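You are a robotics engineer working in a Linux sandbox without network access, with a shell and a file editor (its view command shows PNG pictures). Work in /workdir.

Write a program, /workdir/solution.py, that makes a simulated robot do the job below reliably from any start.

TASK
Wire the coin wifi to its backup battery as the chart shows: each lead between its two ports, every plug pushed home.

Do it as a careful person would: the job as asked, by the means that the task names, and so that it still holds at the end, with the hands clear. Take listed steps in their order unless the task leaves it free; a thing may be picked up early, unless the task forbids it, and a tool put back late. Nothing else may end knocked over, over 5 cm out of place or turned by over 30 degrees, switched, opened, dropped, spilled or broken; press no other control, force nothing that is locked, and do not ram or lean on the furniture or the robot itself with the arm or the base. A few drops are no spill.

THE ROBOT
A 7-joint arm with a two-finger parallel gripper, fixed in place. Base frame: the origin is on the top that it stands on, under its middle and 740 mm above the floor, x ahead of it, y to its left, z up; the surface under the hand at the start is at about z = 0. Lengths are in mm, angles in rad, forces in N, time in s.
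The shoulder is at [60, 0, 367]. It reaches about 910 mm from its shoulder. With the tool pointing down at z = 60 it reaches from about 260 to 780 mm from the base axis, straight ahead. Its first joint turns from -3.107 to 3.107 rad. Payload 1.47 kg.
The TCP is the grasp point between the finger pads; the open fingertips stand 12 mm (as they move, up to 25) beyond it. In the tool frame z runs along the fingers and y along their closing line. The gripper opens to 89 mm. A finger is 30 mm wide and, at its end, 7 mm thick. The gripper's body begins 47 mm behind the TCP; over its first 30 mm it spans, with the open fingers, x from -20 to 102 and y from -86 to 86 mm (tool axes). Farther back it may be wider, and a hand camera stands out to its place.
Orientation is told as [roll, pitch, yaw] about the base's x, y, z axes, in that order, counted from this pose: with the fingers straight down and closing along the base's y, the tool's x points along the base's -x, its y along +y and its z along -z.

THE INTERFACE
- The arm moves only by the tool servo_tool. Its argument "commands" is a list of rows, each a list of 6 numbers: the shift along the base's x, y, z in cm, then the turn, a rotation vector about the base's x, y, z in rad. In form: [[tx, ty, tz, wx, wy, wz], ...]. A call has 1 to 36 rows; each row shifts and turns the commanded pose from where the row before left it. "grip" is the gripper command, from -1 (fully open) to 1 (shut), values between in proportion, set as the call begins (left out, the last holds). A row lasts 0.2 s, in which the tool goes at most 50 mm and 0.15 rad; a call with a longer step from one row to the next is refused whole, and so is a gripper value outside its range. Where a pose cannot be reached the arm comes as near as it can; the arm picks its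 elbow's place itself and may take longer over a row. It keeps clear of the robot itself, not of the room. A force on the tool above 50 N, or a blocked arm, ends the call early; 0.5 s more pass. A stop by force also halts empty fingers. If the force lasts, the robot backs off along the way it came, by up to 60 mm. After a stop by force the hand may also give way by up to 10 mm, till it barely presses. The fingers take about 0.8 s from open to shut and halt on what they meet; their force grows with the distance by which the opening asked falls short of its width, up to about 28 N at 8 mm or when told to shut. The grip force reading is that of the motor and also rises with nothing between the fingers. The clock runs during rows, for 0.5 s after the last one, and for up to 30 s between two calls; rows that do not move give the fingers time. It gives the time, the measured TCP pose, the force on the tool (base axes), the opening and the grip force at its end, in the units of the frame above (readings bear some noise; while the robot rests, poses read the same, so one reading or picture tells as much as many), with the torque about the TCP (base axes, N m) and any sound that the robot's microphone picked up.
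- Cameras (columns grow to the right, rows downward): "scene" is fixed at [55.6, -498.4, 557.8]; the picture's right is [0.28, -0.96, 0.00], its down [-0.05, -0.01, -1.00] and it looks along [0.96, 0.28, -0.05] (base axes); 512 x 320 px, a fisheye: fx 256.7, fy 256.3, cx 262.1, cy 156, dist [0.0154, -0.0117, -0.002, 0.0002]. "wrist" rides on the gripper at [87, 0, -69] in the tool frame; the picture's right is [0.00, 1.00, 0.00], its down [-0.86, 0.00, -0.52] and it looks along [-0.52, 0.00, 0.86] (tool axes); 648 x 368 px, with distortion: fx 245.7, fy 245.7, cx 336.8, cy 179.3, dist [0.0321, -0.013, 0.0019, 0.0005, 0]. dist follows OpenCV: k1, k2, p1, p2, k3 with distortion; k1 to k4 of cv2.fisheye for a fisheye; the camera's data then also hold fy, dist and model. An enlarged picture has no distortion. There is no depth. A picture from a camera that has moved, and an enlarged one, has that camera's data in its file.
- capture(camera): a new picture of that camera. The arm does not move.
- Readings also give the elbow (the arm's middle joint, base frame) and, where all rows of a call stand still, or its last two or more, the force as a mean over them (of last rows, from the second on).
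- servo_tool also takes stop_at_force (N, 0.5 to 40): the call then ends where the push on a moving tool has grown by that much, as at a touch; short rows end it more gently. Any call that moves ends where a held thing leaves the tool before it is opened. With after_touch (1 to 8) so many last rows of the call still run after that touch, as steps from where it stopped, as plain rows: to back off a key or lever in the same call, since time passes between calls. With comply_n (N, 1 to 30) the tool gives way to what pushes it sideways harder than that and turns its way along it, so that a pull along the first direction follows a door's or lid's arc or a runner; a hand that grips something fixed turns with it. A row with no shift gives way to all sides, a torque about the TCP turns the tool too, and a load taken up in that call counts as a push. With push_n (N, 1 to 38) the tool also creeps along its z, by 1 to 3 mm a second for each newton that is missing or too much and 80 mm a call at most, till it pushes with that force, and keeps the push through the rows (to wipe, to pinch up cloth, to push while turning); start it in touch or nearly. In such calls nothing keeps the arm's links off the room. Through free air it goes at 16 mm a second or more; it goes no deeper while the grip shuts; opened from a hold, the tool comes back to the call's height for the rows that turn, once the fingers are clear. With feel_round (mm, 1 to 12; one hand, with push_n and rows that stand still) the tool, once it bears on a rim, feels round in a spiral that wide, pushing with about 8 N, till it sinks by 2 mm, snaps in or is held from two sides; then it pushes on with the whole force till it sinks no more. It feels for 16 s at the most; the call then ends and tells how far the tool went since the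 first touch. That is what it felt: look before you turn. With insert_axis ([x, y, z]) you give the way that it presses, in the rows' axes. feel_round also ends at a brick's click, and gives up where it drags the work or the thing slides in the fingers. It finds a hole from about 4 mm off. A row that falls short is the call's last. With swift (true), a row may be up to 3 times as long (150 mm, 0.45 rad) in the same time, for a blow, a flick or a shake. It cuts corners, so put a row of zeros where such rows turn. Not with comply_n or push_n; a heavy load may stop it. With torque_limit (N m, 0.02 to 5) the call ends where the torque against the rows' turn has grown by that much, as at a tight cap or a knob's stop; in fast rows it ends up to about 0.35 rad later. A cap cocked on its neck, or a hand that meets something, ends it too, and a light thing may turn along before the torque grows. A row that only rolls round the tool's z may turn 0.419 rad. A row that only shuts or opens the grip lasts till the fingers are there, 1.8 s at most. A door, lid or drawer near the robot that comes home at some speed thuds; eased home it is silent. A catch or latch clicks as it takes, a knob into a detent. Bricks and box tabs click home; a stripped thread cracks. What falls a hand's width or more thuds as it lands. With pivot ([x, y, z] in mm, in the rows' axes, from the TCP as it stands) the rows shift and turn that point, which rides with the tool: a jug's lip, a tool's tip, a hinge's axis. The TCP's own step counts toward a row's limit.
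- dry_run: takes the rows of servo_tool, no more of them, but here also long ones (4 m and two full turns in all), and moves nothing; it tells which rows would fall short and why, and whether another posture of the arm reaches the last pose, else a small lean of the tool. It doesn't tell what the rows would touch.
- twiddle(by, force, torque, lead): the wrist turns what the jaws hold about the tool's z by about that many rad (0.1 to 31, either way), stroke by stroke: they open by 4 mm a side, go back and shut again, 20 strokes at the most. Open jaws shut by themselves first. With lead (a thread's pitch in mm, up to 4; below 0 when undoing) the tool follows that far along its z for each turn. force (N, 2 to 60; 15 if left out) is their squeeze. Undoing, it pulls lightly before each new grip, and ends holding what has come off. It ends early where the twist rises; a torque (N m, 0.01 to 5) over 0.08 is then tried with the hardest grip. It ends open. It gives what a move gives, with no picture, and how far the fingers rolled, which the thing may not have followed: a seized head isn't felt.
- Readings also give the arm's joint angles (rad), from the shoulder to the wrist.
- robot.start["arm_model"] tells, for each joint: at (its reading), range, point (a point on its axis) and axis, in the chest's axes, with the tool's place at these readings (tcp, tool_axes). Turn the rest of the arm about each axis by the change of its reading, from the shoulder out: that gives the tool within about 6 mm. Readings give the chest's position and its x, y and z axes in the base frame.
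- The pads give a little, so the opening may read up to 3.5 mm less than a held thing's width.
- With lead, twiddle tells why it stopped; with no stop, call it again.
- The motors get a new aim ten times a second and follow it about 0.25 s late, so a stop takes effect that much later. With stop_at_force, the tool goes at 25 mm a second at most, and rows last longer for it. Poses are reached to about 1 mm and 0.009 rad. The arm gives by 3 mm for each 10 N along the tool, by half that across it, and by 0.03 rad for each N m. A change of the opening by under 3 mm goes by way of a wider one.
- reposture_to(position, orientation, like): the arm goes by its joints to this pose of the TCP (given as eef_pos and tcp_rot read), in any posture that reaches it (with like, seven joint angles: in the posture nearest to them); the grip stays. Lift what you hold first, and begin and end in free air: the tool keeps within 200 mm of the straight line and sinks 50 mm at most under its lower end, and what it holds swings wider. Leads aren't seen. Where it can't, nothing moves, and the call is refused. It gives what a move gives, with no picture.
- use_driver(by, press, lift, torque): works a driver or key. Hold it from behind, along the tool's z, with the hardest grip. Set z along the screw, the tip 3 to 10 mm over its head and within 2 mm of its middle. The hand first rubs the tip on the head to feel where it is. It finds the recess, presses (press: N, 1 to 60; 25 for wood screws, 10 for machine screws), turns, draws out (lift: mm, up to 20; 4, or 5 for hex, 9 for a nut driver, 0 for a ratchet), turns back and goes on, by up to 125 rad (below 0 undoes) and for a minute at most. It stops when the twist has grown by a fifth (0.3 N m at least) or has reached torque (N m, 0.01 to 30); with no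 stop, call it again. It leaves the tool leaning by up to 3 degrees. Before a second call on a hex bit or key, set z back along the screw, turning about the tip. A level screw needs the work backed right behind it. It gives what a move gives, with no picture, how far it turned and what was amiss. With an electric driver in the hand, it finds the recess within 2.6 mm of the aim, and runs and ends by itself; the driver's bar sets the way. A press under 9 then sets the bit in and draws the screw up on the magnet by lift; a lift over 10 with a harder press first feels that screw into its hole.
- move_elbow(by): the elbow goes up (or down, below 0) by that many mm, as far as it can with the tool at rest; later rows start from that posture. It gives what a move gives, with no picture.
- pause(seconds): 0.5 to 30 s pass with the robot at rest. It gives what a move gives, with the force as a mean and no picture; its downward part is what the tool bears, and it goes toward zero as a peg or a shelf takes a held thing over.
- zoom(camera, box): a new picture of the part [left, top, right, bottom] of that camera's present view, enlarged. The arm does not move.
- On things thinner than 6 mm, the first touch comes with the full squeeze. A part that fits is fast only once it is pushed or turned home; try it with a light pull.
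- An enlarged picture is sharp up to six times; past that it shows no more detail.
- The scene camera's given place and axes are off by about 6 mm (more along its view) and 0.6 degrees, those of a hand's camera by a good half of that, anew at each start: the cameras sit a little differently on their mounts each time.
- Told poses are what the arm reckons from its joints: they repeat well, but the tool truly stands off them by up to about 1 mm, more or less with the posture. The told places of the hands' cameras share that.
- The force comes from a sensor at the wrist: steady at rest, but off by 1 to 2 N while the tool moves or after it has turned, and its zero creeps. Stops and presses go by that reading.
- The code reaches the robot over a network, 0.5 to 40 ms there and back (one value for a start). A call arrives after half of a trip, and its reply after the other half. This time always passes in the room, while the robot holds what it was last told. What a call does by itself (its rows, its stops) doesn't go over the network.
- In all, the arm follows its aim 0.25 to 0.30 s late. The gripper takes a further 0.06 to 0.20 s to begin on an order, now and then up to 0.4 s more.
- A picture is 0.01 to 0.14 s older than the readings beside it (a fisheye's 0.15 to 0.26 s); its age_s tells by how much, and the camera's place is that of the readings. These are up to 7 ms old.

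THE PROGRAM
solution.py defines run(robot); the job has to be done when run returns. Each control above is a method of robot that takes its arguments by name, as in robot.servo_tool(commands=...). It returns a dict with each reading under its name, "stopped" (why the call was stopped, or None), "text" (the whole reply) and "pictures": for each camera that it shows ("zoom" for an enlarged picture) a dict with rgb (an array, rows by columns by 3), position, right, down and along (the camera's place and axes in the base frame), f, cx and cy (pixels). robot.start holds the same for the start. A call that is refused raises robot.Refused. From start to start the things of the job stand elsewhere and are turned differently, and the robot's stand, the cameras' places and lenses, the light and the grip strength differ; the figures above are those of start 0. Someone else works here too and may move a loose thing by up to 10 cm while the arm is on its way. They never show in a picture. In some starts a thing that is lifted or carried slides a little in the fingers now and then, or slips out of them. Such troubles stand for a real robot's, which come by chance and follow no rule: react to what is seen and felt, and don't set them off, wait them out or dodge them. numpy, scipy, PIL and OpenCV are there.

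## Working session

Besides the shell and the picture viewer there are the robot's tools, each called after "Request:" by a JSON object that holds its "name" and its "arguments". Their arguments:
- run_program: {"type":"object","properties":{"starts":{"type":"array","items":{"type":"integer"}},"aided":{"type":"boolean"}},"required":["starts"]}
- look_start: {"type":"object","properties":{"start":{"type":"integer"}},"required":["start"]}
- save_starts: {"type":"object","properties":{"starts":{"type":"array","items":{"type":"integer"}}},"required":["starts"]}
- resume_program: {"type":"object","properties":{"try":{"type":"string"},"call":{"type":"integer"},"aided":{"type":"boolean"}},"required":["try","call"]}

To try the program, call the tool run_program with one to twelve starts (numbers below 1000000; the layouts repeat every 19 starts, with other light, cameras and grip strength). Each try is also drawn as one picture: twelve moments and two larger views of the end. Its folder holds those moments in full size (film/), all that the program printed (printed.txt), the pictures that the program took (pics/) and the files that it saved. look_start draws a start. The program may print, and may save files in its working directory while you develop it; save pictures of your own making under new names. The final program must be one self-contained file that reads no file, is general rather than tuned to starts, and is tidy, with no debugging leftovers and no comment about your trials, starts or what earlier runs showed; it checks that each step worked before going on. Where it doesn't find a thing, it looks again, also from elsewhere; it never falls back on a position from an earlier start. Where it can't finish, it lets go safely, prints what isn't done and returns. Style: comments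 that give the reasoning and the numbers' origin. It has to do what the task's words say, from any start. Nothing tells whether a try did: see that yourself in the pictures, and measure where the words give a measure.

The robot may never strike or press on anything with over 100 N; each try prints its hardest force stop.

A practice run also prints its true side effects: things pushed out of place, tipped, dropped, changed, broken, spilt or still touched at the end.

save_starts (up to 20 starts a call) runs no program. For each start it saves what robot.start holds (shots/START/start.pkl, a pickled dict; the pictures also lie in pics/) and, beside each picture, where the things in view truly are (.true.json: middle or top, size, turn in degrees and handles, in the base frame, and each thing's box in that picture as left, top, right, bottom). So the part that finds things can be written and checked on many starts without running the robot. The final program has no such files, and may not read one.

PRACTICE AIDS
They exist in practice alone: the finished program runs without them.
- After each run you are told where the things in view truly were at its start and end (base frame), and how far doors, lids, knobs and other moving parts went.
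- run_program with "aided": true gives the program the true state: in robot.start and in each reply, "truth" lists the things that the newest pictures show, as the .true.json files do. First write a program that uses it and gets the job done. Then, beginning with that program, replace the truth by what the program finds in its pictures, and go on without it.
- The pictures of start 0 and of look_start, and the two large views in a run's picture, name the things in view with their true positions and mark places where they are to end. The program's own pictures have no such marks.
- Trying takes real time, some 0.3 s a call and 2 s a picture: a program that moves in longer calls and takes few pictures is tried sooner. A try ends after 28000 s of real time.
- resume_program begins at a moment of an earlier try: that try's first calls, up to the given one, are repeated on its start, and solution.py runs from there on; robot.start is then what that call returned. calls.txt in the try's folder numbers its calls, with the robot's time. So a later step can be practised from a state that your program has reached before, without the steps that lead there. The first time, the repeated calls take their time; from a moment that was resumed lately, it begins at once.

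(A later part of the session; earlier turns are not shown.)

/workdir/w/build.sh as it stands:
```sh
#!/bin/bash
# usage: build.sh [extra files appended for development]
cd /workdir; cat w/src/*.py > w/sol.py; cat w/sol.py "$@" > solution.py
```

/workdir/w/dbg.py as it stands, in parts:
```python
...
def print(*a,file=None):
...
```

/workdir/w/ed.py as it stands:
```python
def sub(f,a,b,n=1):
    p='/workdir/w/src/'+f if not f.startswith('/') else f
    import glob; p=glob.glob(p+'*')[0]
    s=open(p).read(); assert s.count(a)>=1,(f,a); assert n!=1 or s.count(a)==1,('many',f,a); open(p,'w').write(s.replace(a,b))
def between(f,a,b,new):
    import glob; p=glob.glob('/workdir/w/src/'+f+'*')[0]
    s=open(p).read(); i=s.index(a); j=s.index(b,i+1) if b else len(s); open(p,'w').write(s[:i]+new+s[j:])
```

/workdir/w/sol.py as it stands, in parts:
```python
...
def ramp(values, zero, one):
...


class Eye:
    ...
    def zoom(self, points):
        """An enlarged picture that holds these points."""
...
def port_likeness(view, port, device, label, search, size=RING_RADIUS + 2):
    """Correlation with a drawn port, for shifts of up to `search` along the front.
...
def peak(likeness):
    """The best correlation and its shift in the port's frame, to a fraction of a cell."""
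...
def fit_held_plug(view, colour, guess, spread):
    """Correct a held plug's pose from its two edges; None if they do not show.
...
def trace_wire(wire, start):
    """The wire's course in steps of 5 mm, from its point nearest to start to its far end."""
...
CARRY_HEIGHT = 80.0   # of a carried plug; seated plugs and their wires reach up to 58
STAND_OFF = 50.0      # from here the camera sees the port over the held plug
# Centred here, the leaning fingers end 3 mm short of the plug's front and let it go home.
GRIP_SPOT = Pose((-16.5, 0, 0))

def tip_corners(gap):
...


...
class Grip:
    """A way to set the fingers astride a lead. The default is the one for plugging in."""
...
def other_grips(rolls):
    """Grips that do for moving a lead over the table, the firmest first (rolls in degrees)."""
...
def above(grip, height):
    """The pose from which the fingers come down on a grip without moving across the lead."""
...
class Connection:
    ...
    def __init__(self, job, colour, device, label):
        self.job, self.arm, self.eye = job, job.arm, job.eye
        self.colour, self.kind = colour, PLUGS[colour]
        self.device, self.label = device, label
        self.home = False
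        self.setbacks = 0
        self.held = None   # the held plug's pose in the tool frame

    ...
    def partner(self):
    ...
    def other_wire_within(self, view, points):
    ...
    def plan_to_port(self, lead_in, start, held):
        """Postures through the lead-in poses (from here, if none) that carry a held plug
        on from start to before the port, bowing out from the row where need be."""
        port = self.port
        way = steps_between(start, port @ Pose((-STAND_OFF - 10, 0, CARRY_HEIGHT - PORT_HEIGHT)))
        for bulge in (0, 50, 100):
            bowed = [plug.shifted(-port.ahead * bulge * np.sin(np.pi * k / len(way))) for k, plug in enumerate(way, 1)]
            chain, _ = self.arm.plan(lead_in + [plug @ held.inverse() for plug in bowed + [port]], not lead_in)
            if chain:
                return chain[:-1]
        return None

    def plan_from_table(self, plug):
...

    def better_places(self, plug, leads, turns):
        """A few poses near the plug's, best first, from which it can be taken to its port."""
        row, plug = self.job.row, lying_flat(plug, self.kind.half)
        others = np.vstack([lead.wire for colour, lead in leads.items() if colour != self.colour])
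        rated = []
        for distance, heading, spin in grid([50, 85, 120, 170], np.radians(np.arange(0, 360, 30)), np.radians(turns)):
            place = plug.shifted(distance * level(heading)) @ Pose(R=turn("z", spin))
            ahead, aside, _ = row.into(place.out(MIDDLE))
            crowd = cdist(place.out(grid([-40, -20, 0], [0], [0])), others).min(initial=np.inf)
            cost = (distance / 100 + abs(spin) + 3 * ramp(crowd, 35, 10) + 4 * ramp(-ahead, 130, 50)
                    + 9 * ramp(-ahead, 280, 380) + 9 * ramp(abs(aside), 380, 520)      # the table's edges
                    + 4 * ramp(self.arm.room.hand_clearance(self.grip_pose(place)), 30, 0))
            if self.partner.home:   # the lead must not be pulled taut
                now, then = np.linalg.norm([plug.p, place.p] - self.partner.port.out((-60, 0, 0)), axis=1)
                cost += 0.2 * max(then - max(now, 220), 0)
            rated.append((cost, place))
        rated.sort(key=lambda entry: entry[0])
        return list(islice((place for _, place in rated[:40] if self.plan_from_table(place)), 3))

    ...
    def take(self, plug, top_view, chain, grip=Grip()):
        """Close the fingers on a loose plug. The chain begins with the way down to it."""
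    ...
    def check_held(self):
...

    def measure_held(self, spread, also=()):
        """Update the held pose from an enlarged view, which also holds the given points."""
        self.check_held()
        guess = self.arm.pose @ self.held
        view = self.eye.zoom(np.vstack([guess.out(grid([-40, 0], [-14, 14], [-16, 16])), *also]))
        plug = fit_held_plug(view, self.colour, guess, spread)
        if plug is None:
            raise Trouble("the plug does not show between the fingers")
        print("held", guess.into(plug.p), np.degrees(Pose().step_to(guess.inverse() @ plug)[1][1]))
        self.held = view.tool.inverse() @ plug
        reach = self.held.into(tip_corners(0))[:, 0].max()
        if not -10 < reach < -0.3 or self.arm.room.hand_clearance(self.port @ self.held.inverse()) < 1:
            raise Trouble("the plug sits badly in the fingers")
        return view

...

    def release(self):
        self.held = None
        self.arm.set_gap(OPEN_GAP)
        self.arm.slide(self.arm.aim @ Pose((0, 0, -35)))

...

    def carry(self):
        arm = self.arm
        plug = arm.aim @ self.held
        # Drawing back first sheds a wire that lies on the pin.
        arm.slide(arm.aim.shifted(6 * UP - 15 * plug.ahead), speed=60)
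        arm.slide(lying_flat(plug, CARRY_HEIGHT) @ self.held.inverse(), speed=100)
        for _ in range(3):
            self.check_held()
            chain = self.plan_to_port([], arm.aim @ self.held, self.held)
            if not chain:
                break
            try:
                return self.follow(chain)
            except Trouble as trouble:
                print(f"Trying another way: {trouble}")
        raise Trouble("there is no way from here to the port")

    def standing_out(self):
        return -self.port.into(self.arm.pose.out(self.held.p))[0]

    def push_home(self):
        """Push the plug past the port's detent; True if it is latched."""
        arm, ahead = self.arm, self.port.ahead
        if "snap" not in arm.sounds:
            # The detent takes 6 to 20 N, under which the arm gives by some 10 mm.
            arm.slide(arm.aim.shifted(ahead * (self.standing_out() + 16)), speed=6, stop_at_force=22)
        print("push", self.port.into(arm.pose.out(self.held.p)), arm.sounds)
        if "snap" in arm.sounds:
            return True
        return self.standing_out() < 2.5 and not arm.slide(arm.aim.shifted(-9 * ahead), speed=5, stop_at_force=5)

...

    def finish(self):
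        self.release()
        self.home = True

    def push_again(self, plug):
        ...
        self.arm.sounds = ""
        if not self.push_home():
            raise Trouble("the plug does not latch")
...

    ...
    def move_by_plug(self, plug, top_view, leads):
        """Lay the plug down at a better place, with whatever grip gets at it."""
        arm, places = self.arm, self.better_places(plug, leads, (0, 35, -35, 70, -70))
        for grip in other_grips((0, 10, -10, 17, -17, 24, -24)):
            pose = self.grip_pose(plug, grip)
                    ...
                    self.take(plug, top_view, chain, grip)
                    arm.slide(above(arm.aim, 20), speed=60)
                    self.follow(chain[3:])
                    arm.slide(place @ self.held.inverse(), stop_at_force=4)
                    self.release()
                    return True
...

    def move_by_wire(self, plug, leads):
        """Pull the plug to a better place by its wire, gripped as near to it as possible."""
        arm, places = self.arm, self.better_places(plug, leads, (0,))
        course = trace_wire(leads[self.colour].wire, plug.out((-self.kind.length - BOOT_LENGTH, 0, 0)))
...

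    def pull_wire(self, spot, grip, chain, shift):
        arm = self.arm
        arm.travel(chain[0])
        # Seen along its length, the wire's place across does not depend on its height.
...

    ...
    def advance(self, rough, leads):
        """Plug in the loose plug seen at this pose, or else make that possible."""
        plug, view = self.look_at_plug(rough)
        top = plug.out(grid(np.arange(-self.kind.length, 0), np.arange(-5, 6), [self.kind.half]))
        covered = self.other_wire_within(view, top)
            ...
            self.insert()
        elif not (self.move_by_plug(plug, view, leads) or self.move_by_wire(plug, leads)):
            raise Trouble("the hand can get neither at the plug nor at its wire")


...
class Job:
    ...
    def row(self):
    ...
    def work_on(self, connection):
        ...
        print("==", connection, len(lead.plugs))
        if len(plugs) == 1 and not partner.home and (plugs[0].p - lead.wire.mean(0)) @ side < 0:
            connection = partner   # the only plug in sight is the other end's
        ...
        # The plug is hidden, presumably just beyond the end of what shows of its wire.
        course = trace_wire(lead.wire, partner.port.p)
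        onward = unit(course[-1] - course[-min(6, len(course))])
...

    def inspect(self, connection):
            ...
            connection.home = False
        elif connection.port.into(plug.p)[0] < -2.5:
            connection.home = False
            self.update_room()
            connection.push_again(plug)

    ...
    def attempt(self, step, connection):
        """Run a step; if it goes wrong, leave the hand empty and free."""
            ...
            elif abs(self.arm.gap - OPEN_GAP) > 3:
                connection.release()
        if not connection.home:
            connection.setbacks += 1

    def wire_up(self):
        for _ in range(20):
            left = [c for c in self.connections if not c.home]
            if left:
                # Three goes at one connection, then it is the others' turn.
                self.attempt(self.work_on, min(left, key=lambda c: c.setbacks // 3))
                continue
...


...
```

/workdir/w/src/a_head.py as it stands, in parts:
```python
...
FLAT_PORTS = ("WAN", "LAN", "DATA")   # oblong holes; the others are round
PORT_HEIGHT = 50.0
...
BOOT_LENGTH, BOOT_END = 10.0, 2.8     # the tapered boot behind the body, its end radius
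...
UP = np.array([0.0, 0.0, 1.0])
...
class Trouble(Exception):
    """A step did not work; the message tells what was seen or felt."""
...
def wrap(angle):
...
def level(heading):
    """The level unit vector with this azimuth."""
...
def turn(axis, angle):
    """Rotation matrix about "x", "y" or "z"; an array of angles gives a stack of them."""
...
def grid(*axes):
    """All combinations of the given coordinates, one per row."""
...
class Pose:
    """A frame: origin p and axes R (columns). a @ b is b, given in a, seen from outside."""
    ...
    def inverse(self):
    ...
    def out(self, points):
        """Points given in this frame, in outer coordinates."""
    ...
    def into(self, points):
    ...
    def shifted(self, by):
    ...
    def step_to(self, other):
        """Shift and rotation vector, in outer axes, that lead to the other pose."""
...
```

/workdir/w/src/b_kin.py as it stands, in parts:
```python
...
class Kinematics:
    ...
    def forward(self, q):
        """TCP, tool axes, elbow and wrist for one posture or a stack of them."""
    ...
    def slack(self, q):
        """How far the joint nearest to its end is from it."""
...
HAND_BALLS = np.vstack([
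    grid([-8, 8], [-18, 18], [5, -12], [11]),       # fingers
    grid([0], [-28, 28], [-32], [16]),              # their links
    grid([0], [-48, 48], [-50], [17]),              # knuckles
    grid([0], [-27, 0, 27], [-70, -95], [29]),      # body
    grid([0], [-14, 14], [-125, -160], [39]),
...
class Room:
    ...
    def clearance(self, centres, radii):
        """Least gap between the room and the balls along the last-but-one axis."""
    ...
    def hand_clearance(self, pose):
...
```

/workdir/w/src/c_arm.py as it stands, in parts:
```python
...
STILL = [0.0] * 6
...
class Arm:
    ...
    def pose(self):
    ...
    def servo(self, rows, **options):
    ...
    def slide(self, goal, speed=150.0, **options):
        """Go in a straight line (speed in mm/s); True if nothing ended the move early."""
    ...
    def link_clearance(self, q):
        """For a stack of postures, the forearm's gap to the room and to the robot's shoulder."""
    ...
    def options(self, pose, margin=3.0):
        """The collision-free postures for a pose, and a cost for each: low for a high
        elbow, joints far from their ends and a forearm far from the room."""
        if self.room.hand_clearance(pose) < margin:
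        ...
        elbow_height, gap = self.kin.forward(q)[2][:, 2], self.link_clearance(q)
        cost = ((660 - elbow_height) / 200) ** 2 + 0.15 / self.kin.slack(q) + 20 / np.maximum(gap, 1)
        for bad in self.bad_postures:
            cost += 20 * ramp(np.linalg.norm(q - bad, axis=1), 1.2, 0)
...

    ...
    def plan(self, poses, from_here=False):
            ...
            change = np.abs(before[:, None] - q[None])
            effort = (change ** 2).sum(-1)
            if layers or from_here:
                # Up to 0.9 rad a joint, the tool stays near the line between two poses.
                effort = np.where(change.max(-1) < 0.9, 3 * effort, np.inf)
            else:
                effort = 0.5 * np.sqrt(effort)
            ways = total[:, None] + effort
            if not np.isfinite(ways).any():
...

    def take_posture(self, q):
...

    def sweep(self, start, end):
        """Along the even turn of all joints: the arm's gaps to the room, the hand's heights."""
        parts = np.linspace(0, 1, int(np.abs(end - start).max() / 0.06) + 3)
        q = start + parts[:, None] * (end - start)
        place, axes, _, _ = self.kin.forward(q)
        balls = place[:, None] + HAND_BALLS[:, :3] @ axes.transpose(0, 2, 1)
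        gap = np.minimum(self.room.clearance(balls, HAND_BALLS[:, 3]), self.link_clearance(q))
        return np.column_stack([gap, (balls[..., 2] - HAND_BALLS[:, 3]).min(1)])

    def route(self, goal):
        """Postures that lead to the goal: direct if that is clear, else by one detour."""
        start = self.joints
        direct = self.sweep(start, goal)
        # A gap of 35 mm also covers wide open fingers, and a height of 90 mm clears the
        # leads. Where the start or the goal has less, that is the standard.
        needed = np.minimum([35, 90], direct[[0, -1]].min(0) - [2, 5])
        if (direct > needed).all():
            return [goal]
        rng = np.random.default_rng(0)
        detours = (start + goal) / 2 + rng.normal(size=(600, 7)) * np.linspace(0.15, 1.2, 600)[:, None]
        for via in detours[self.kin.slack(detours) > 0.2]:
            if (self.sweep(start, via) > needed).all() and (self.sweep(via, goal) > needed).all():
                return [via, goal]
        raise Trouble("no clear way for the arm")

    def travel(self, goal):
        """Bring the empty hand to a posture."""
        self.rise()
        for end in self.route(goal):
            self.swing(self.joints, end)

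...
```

View /workdir/w/m.jpg

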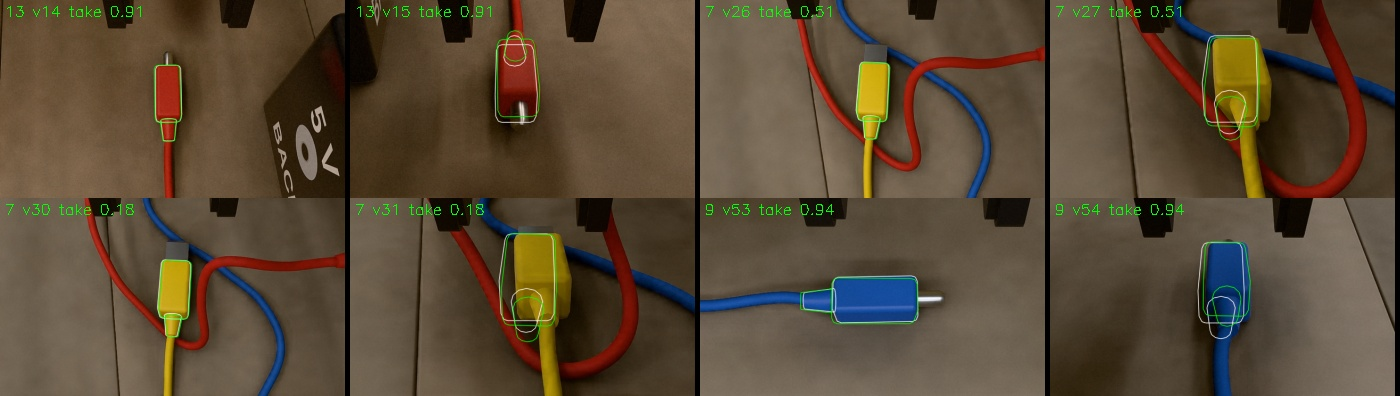

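```bash
cd /workdir/w; python3 - <<'E'
from ed import *
sub('c_arm','''low for a high
        elbow, joints far from their ends and a forearm far from the room."""''','''low for a high
        elbow, an untwisted arm, joints far from their ends and a forearm far from the room."""''')
sub('c_arm','''        cost = ((660 - elbow_height) / 200) ** 2 + 0.15 / self.kin.slack(q) + 20 / np.maximum(gap, 1)
''','''        cost = (((660 - elbow_height) / 200) ** 2 + (q[:, 2] / 1.2) ** 2 + (q[:, 4] / 1.7) ** 4
                + 0.15 / self.kin.slack(q) + 20 / np.maximum(gap, 1))
''')
between('c_arm','            effort = (change ** 2).sum(-1)','            ways =','''            if layers or from_here:
                # Up to 0.9 rad a joint, the tool stays near the line between two poses.
                effort = np.where(change.max(-1) < 0.9, 3 * (change ** 2).sum(-1), np.inf)
            else:
                effort = 0.5 * np.linalg.norm(change[..., :6], axis=-1)   # spinning the hand is free
''')
between('c_arm','    def sweep(self','    def travel','''    def sweep(self, start, end):
        """Along the even turn of all joints: the arm's gap to the room, the hand's
        height, and how far the fingers point down."""
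        q = np.linspace(start, end, int(np.abs(end - start).max() / 0.06) + 3)
        place, axes, _, _ = self.kin.forward(q)
        balls = place[:, None] + HAND_BALLS[:, :3] @ axes.transpose(0, 2, 1)
        gap = np.minimum(self.room.clearance(balls, HAND_BALLS[:, 3]), self.link_clearance(q))
        return np.column_stack([gap, (balls[..., 2] - HAND_BALLS[:, 3]).min(1), -axes[:, 2, 2]])

    def route(self, goal):
        """Postures that lead to the goal: direct if that is clear, else by a small detour."""
        start = self.joints
        direct = self.sweep(start, goal)
        # A gap of 35 mm also covers wide open fingers, and a height of 90 mm clears the
        # leads. Where the start or the goal has less, that is the standard.
        needed = np.minimum([35, 90, 0.3], direct[[0, -1]].min(0) - [2, 5, 0.1])
        if (direct > needed).all():
            return [goal]
        offsets = np.random.default_rng(0).normal(size=(600, 7)) * np.linspace(0.1, 0.8, 600)[:, None]
        for offset in offsets * [1, 1, 1, 1, 1, 1, 0.2]:
            for vias in ([(start + goal) / 2 + offset], [start + offset, goal + offset]):
                way = [start, *vias, goal]
                if (self.kin.slack(np.array(vias)).min() > 0.1
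                        and all((self.sweep(a, b) > needed).all() for a, b in zip(way, way[1:]))):
                    return way[1:]
        self.bad_postures.append(goal)
        raise Trouble("there is no clear way for the arm")

''')
# ---- job
sub('i_job','GRIP_SPOT = Pose((-16.5, 0, 0))','GRIP_SPOT = Pose((-17, 0, 0))')
sub('i_job','''STAND_OFF = 50.0      # from here the camera sees the port over the held plug
''','''# Places for a held plug, in the port's frame. At the first, its glossy top mirrors no
# orange and can be made out; from the second the camera sees the hole over it.
HIGH_STAND_OFF = Pose((-60, 0, CARRY_HEIGHT - PORT_HEIGHT))
STAND_OFF = Pose((-50, 0, 0))
SNAG_FORCE = 5.0      # dragging a lead takes under 1 N, and a latched plug stands 12 N
''')
sub('i_job','port @ Pose((-STAND_OFF - 10, 0, CARRY_HEIGHT - PORT_HEIGHT))','port @ HIGH_STAND_OFF')
sub('i_job','''        self.setbacks = 0
''','''        self.turns = 0      # how often it has been worked on
        self.setbacks = 0   # failures since its wire was last pulled to a new lie
''')
sub('i_job','''    def better_places(self, plug, leads, turns):''','''    def fenced_off(self, start, end, leads):
        """Does the loop of a finished lead lie across the straight way between two points?"""
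        way = np.linspace(start[:2], end[:2], 60)
        return any(cdist(way, leads[c.colour].wire[:, :2]).min(initial=np.inf) < 6
                   for c in self.job.connections if c.home and c.partner.home)

    def better_places(self, plug, leads, by_wire):''')
sub('i_job','''        rated = []
''','''        rated, turns = [], (0,) if by_wire else (0, 35, -35, 70, -70)
''')
between('i_job','            cost = (distance / 100','            if self.partner.home:','''            reach = np.linalg.norm((place.p - self.arm.kin.shoulder)[:2])
            cost = (distance / 100 + abs(spin) + 3 * ramp(crowd, 35, 10) + 4 * ramp(-ahead, 130, 50)
                    + 9 * ramp(-ahead, 280, 380) + 9 * ramp(abs(aside), 380, 520)   # the table's edges
                    + 4 * ramp(reach, 300, 150) + 4 * ramp(reach, 650, 800)
                    + 4 * self.fenced_off(place.p, self.port.p, leads)
                    + 3 * by_wire * max(level(heading) @ plug.ahead, 0))            # a wire pushes badly
''')
between('i_job','    def measure_held','    def release','''    def measure_held(self):
        """See how the plug sits in the fingers now; it may have slid on the way."""
        self.check_held()
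        guess = self.arm.pose @ self.held
        view = self.eye.zoom(guess.out(grid([-40, 0], [-14, 14], [-16, 16])))
        plug = fit_held_plug(view, self.colour, guess, (2.0, 2.0, 0.1))
        if plug is None:
            raise Trouble("the plug does not show between the fingers")
        print("held", guess.into(plug.p), np.degrees(Pose().step_to(guess.inverse() @ plug)[1][1]))
        self.held = view.tool.inverse() @ plug
        reach = self.held.into(tip_corners(0))[:, 0].max()
        if not -12 < reach < 0 or self.arm.room.hand_clearance(self.port @ self.held.inverse()) < -3:
            raise Trouble("the plug sits badly in the fingers")

    def follow(self, chain):
        """Carry the plug through these postures, feeling for a snagged lead."""
        arm = self.arm
        for posture in chain:
            before = arm.aim
            arm.slide(Pose(*arm.kin.forward(posture)[:2]), stop_at_force=SNAG_FORCE)
            self.check_held()
            if arm.reading["stopped"]:
                arm.slide(before)
                raise Trouble("the lead is snagged")
            arm.take_posture(posture)   # in a straight move the arm picks its own elbow

''')
between('i_job','    def carry(self):','    def standing_out','''    def carry(self, chain):
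        arm = self.arm
        plug = arm.aim @ self.held
        arm.slide(arm.aim.shifted(6 * UP - 15 * plug.ahead), speed=60)   # sheds a wire that lies on the pin
        self.follow(chain)

''')
between('i_job','    def push_home','    def finish','''    def push(self, force):
        """Push the plug along the port's axis; True if it is latched afterwards."""
        arm, ahead = self.arm, self.port.ahead
        # The arm gives by half a millimetre for each newton, so the aim lies well beyond.
        arm.slide(arm.aim.shifted(ahead * (self.standing_out() + 16)), speed=6, stop_at_force=force)
        print("push", self.port.into(arm.pose.out(self.held.p)), arm.sounds)
        if "snap" in arm.sounds:
            return True
        return self.standing_out() < 3 and not arm.slide(arm.aim.shifted(-9 * ahead), speed=5, stop_at_force=SNAG_FORCE)

    def line_up(self):
        """Bring the pin's tip to just before the hole."""
        arm, port = self.arm, self.port
        arm.slide(port @ HIGH_STAND_OFF @ self.held.inverse())
        self.measure_held()
        arm.slide(port @ STAND_OFF @ self.held.inverse())
        # Seen from this posture, the hole shares the errors of the arm and the camera with the plug.
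        view = self.eye.zoom(port.out(grid([0], [0], [-22, 22])))
        score, shift = peak(port_likeness(view, port, self.device, self.label, 4, 8 if self.label in FLAT_PORTS else 6))
        print("port", score, shift)
        goal = port @ Pose(shift * (score > 0.7) - (self.kind.pin + 4, 0, 0)) @ self.held.inverse()
        arm.slide(goal, speed=60)
        for _ in range(2):   # the arm stops up to a millimetre off its aim
            miss = goal.out(self.held.p) - arm.pose.out(self.held.p)
            print("miss", miss @ port.R)
            if np.linalg.norm(np.cross(miss, port.ahead)) > 0.25:
                arm.slide(arm.aim.shifted(miss))

    def insert(self):
        arm, port = self.arm, self.port
        for _ in range(3):
            self.line_up()
            arm.sounds = ""
            if self.push(15):   # twice what the detent takes
                return self.finish()
            arm.servo([STILL] * 3, push_n=8, feel_round=4, insert_axis=port.ahead.tolist())
            print("felt", port.into(arm.pose.out(self.held.p)), arm.sounds)
            arm.aim = arm.pose   # feeling round leaves the hand askew
            arm.slide(Pose(arm.pose.out(self.held.p), port.R) @ self.held.inverse())
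            if self.push(20):
                return self.finish()
            arm.slide(arm.aim.shifted(-20 * port.ahead), speed=20, stop_at_force=8)
        raise Trouble("the plug does not go in")

''')
sub('i_job','if not self.push_home():','if not self.push(18):')
sub('i_job','self.better_places(plug, leads, (0, 35, -35, 70, -70))','self.better_places(plug, leads, by_wire=False)')
sub('i_job','self.better_places(plug, leads, (0,))','self.better_places(plug, leads, by_wire=True)')
sub('i_job','other_grips((0, 10, -10, 17, -17, 24, -24))','other_grips((0, 10, -10, 17, -17))')
sub('i_job','''                    if chain:
                        print("move by wire"''','''                    if chain and not self.fenced_off(spot.p, spot.p + shift, leads):
                        print("move by wire"''')
sub('i_job','''        arm.slide(above(arm.aim, 20), speed=60)
        arm.slide(arm.aim.shifted(shift), stop_at_force=5)   # a latched plug stands over 12 N
        arm.slide(above(arm.aim, -15))
''','''        arm.slide(above(arm.aim, 8), speed=60)   # over the other wires
        arm.slide(arm.aim.shifted(shift), stop_at_force=SNAG_FORCE)
''')
between('i_job','        top = plug.out(grid','        elif not (self.move_by_plug','''        spine = plug.out(grid(np.arange(-self.kind.length - BOOT_LENGTH - 4, 0, 0.5), [-0.5, 0.5], [3]))
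        # Lifted from under a wire or out of a loop, the lead would hook round the other one.
        hemmed_in = self.other_wire_within(view, spine) or self.fenced_off(plug.p, self.port.p, leads)
        chain = self.plan_from_table(plug)
        print("hemmed", hemmed_in, "chain", bool(chain), self.job.row.into(plug.p), np.degrees(wrap(plug.heading - self.job.row.heading)))
        if (hemmed_in and self.turns % 4 < 3 or self.setbacks >= 2) and self.move_by_wire(plug, leads):
            return
        if chain:
            self.take(plug, view, chain)
            self.carry(chain[3:])
            self.insert()
''')
sub('i_job','''    def pull_wire(self, spot, grip, chain, shift):
        arm = self.arm
''','''    def pull_wire(self, spot, grip, chain, shift):
        arm, self.setbacks = self.arm, 0
''')
between('i_job','        if len(plugs) == 1 and not partner.home','        stuck =','''        known_end = partner.port.p
        if len(plugs) == 1 and not partner.home and (plugs[0].p - lead.wire.mean(0)) @ side < 0:
            known_end = plugs.pop().p   # the only plug in sight is the other end's
        if plugs:
            connection.advance(max(plugs, key=lambda plug: plug.p @ side), leads)
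            return
''')
sub('i_job','trace_wire(lead.wire, partner.port.p)','trace_wire(lead.wire, known_end)')
sub('i_job','''        elif connection.port.into(plug.p)[0] < -2.5:
            connection.home = False
''','''        # The look is good to about a millimetre, so a doubtful plug is pushed once more.
        elif connection.port.into(plug.p)[0] < (-2.5 if connection.pushed_again else -0.8):
            connection.home, connection.pushed_again = False, True
''')
sub('i_job','''        self.home = False
        self.turns''','''        self.home = self.pushed_again = False
        self.turns''')
sub('i_job','''                connection.release()
        if not connection.home:
            connection.setbacks += 1
''','''                connection.release()
            connection.setbacks += 1
        connection.turns += 1
''')
sub('i_job','range(20):','range(36):')
sub('i_job','''Three goes at one connection, then it is the others' turn.
                self.attempt(self.work_on, min(left, key=lambda c: c.setbacks // 3))''','''Four goes at one connection, then it is the others' turn.
                self.attempt(self.work_on, min(left, key=lambda c: c.turns // 4))''')
E
cat > say.sh <<'E'
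#!/bin/bash
# say.sh run [pattern to drop]
cd /workdir/runs
for d in $(ls -dv $1*); do echo; echo -n "--- $d"; grep -vE "^(top 1.0|top 0.9|both 1.0|both 0.9|closed F|miss|wire|towed|in port.* (1.0|0.9.?) .( ?[01]|-0.[0-7])${2:+|$2})" $d/say.txt | sed -E 's/np.float64//g; s/Grip.lean=.(-?[0-9].[0-9]{1,2})[0-9]*., roll=.(-?[0-9].[0-9]{1,2})[0-9]*., flip=(.)[a-z]*./\1,\2,\3/; s/(-?[0-9]{2,3})\.[0-9]*/\1/g; s/([0-9]\.[0-9])[0-9]([] ])/\1\2/g' | awk '/^(==|All|Not)/{printf "\n"} {printf "%s|", $0}' | sed 's/  */ /g; s/ lead to//g; s/hemmed False chain True//; s/\[ /[/g'; done
E
chmod +x say.sh; ./build.sh w/dbg.py; python3 -c "import sol"
```

```text
(no output)
```

Request:
{"name": "run_program", "arguments": {"starts": [1,3,5,6,8,10,11,15], "aided": true}}

```text
start 1: the program ran to its end; ended at 608 s after 420 calls; force stops 0; side effects: none; picture: runs/011_start1/film.png
truly, at the start (base frame, mm): red lead middle [626.0, 308.0, 4.0]; red plug middle [825.0, 277.0, 7.0], turned -95.0 degrees; red plug middle [436.0, 369.0, 11.0], turned -115.0 degrees; yellow lead middle [392.0, 285.0, 3.0]; yellow plug middle [575.0, 349.0, 8.0], turned -68.0 degrees; yellow plug middle [205.0, 234.0, 8.0], turned -76.0 degrees; blue lead middle [417.0, 356.0, 2.0]; blue plug middle [736.0, 392.0, 7.0], turned -84.0 degrees; blue plug middle [97.0, 321.0, 7.0], turned -84.0 degrees; wiring chart middle [562.0, -78.0, 175.0], turned -180.0 degrees
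truly, at the end (base frame, mm): red lead middle [717.0, 295.0, 16.0]; red plug middle [879.0, 258.0, 7.0], turned -132.0 degrees; red plug middle [605.0, 174.0, 50.0], turned 0.0 degrees; yellow lead middle [439.0, 271.0, 25.0]; yellow plug middle [495.0, 172.0, 50.0], turned -180.0 degrees; yellow plug middle [363.0, 172.0, 50.0], turned 0.0 degrees; blue lead middle [450.0, 355.0, 9.0]; blue plug middle [736.0, 392.0, 7.0], turned -84.0 degrees; blue plug middle [297.0, 174.0, 50.0], turned 0.0 degrees
Not done: red lead to battery 12 V; blue lead to battery 5 V

start 3: the program ran to its end; ended at 435 s after 311 calls; force stops 0; side effects: none; picture: runs/011_start3/film.png
truly, at the start (base frame, mm): red lead middle [467.0, -43.0, 3.0]; red plug middle [316.0, 90.0, 7.0], turned 49.0 degrees; red plug middle [619.0, -176.0, 7.0], turned 49.0 degrees; yellow lead middle [518.0, -138.0, 3.0]; yellow plug middle [382.0, 0.0, 8.0], turned 45.0 degrees; yellow plug middle [654.0, -275.0, 8.0], turned 45.0 degrees; blue lead middle [446.0, -165.0, 2.0]; blue plug middle [700.0, -363.0, 7.0], turned 52.0 degrees; wiring chart middle [613.0, 255.0, 175.0], turned -37.0 degrees
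truly, at the end (base frame, mm): red lead middle [350.0, 36.0, 24.0]; red plug middle [385.0, 145.0, 50.0], turned -44.0 degrees; red plug middle [474.0, 57.0, 50.0], turned 135.0 degrees; yellow lead middle [523.0, -130.0, 25.0]; yellow plug middle [553.0, -20.0, 50.0], turned -45.0 degrees; blue lead middle [426.0, -40.0, 21.0]; blue plug middle [315.0, 216.0, 50.0], turned -44.0 degrees; wiring chart middle [613.0, 255.0, 175.0], turned -37.0 degrees
All six plugs are home.

start 5: the program ran to its end; ended at 495 s after 359 calls; force stops 0; side effects: none; picture: runs/011_start5/film.png
truly, at the start (base frame, mm): red lead middle [390.0, 64.0, 3.0]; red plug middle [265.0, 222.0, 7.0], turned 38.0 degrees; red plug middle [513.0, -96.0, 7.0], turned 36.0 degrees; yellow lead middle [490.0, -49.0, 3.0]; yellow plug middle [329.0, 59.0, 8.0], turned 56.0 degrees; yellow plug middle [651.0, -156.0, 8.0], turned 56.0 degrees; blue lead middle [485.0, -177.0, 2.0]; blue plug middle [250.0, 42.0, 7.0], turned 47.0 degrees; blue plug middle [721.0, -396.0, 7.0], turned 47.0 degrees
truly, at the end (base frame, mm): red lead middle [386.0, 0.0, 23.0]; red plug middle [421.0, 110.0, 49.0], turned -45.0 degrees; red plug middle [510.0, 21.0, 49.0], turned 136.0 degrees; yellow lead middle [560.0, -165.0, 26.0]; yellow plug middle [589.0, -55.0, 50.0], turned -45.0 degrees; yellow plug middle [682.0, -148.0, 50.0], turned 135.0 degrees; blue lead middle [459.0, -83.0, 22.0]; blue plug middle [350.0, 179.0, 50.0], turned -44.0 degrees; wiring chart middle [731.0, 187.0, 175.0], turned -54.0 degrees
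All six plugs are home.

start 6: the program ran to its end; ended at 1041 s after 669 calls; force stops 0; side effects: none; picture: runs/011_start6/film.png
truly, at the start (base frame, mm): red lead middle [210.0, -387.0, 3.0]; red plug middle [173.0, -189.0, 7.0], turned 11.0 degrees; red plug middle [247.0, -585.0, 7.0], turned 10.0 degrees; yellow lead middle [199.0, -567.0, 4.0]; yellow plug middle [258.0, -383.0, 8.0], turned -19.0 degrees; yellow plug middle [143.0, -752.0, 8.0], turned -17.0 degrees; blue lead middle [98.0, -360.0, 2.0]; blue plug middle [41.0, -677.0, 7.0], turned -10.0 degrees
truly, at the end (base frame, mm): red lead middle [175.0, -297.0, 24.0]; red plug middle [276.0, -221.0, 50.0], turned -88.0 degrees; red plug middle [276.0, -346.0, 50.0], turned 92.0 degrees; yellow lead middle [179.0, -512.0, 26.0]; yellow plug middle [277.0, -455.0, 50.0], turned -90.0 degrees; yellow plug middle [277.0, -587.0, 50.0], turned 90.0 degrees; blue lead middle [144.0, -379.0, 11.0]; blue plug middle [154.0, -46.0, 7.0], turned -9.0 degrees; blue plug middle [276.0, -653.0, 50.0], turned 90.0 degrees
Not done: blue lead to battery 5 V

start 8: the program ran to its end; ended at 844 s after 561 calls; force stops 0; side effects: none; picture: runs/011_start8/film.png
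truly, at the start (base frame, mm): red lead middle [344.0, 276.0, 3.0]; red plug middle [156.0, 348.0, 7.0], turned 71.0 degrees; red plug middle [537.0, 213.0, 7.0], turned 71.0 degrees; yellow lead middle [524.0, 327.0, 3.0]; yellow plug middle [335.0, 292.0, 8.0], turned 100.0 degrees; yellow plug middle [713.0, 365.0, 8.0], turned 101.0 degrees; blue lead middle [278.0, 215.0, 2.0]; blue plug middle [-41.0, 256.0, 7.0], turned 83.0 degrees; blue plug middle [597.0, 175.0, 7.0], turned 83.0 degrees; wiring chart middle [399.0, 584.0, 175.0], turned 3.0 degrees
truly, at the end (base frame, mm): red lead middle [272.0, 273.0, 25.0]; red plug middle [220.0, 376.0, 50.0], turned 0.0 degrees; red plug middle [345.0, 376.0, 49.0], turned -180.0 degrees; yellow lead middle [517.0, 278.0, 24.0]; yellow plug middle [455.0, 376.0, 50.0], turned 0.0 degrees; yellow plug middle [587.0, 377.0, 50.0], turned -180.0 degrees; blue lead middle [387.0, 244.0, 10.0]; blue plug middle [58.0, 243.0, 7.0], turned 88.0 degrees; wiring chart middle [399.0, 584.0, 175.0], turned 3.0 degrees
Not done: blue lead to battery 5 V

start 10: the program ran to its end; ended at 1463 s after 906 calls; force stops 0; side effects: none; picture: runs/011_start10/film.png
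truly, at the start (base frame, mm): red lead middle [397.0, -57.0, 3.0]; red plug middle [253.0, 84.0, 7.0], turned 46.0 degrees; red plug middle [527.0, -209.0, 7.0], turned 34.0 degrees; yellow lead middle [510.0, -159.0, 3.0]; yellow plug middle [354.0, -54.0, 8.0], turned 46.0 degrees; yellow plug middle [679.0, -248.0, 8.0], turned 59.0 degrees; blue lead middle [337.0, -70.0, 2.0]; blue plug middle [570.0, -293.0, 7.0], turned 41.0 degrees; wiring chart middle [692.0, 84.0, 175.0], turned -46.0 degrees
truly, at the end (base frame, mm): red lead middle [350.0, -35.0, 27.0]; red plug middle [385.0, 74.0, 50.0], turned -45.0 degrees; red plug middle [474.0, -14.0, 50.0], turned 135.0 degrees; yellow lead middle [564.0, -166.0, 20.0]; yellow plug middle [554.0, -90.0, 50.0], turned -45.0 degrees; yellow plug middle [647.0, -184.0, 50.0], turned -45.0 degrees; blue lead middle [428.0, -105.0, 17.0]; blue plug middle [315.0, 145.0, 50.0], turned -45.0 degrees; blue plug middle [692.0, -232.0, 50.0], turned 135.0 degrees; wiring chart middle [692.0, 84.0, 175.0], turned -46.0 degrees
All six plugs are home.

start 11: the program ran to its end; ended at 413 s after 302 calls; force stops 0; side effects: none; picture: runs/011_start11/film.png
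truly, at the start (base frame, mm): red lead middle [444.0, -132.0, 3.0]; red plug middle [333.0, 36.0, 7.0], turned 33.0 degrees; red plug middle [555.0, -301.0, 7.0], turned 32.0 degrees; yellow lead middle [569.0, -283.0, 3.0]; yellow plug middle [405.0, -179.0, 8.0], turned 58.0 degrees; yellow plug middle [732.0, -387.0, 8.0], turned 58.0 degrees; blue lead middle [408.0, -218.0, 2.0]; blue plug middle [229.0, 48.0, 7.0], turned 34.0 degrees; blue plug middle [589.0, -485.0, 7.0], turned 34.0 degrees
truly, at the end (base frame, mm): red lead middle [384.0, -69.0, 26.0]; red plug middle [421.0, 39.0, 50.0], turned -45.0 degrees; red plug middle [510.0, -49.0, 50.0], turned 135.0 degrees; yellow lead middle [564.0, -239.0, 24.0]; yellow plug middle [589.0, -126.0, 50.0], turned -45.0 degrees; blue lead middle [461.0, -154.0, 19.0]; blue plug middle [351.0, 110.0, 50.0], turned -45.0 degrees; wiring chart middle [739.0, 47.0, 175.0], turned -34.0 degrees
All six plugs are home.

start 15: the program ran to its end; ended at 724 s after 477 calls; force stops 0; side effects: none; picture: runs/011_start15/film.png
truly, at the start (base frame, mm): red lead middle [394.0, 27.0, 3.0]; red plug middle [271.0, 187.0, 7.0], turned 37.0 degrees; red plug middle [522.0, -129.0, 7.0], turned 48.0 degrees; yellow lead middle [568.0, -205.0, 3.0]; yellow plug middle [451.0, -51.0, 12.0], turned 44.0 degrees; yellow plug middle [680.0, -363.0, 8.0], turned 35.0 degrees; blue lead middle [526.0, -189.0, 3.0]; blue plug middle [390.0, 110.0, 7.0], turned 34.0 degrees; blue plug middle [749.0, -424.0, 7.0], turned 34.0 degrees
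truly, at the end (base frame, mm): red lead middle [384.0, 7.0, 25.0]; red plug middle [421.0, 110.0, 50.0], turned -45.0 degrees; red plug middle [510.0, 21.0, 50.0], turned 136.0 degrees; yellow lead middle [564.0, -169.0, 25.0]; yellow plug middle [589.0, -55.0, 50.0], turned -45.0 degrees; blue lead middle [459.0, -89.0, 19.0]; blue plug middle [351.0, 181.0, 50.0], turned -45.0 degrees; wiring chart middle [788.0, 126.0, 175.0], turned -52.0 degrees
All six plugs are home.
```

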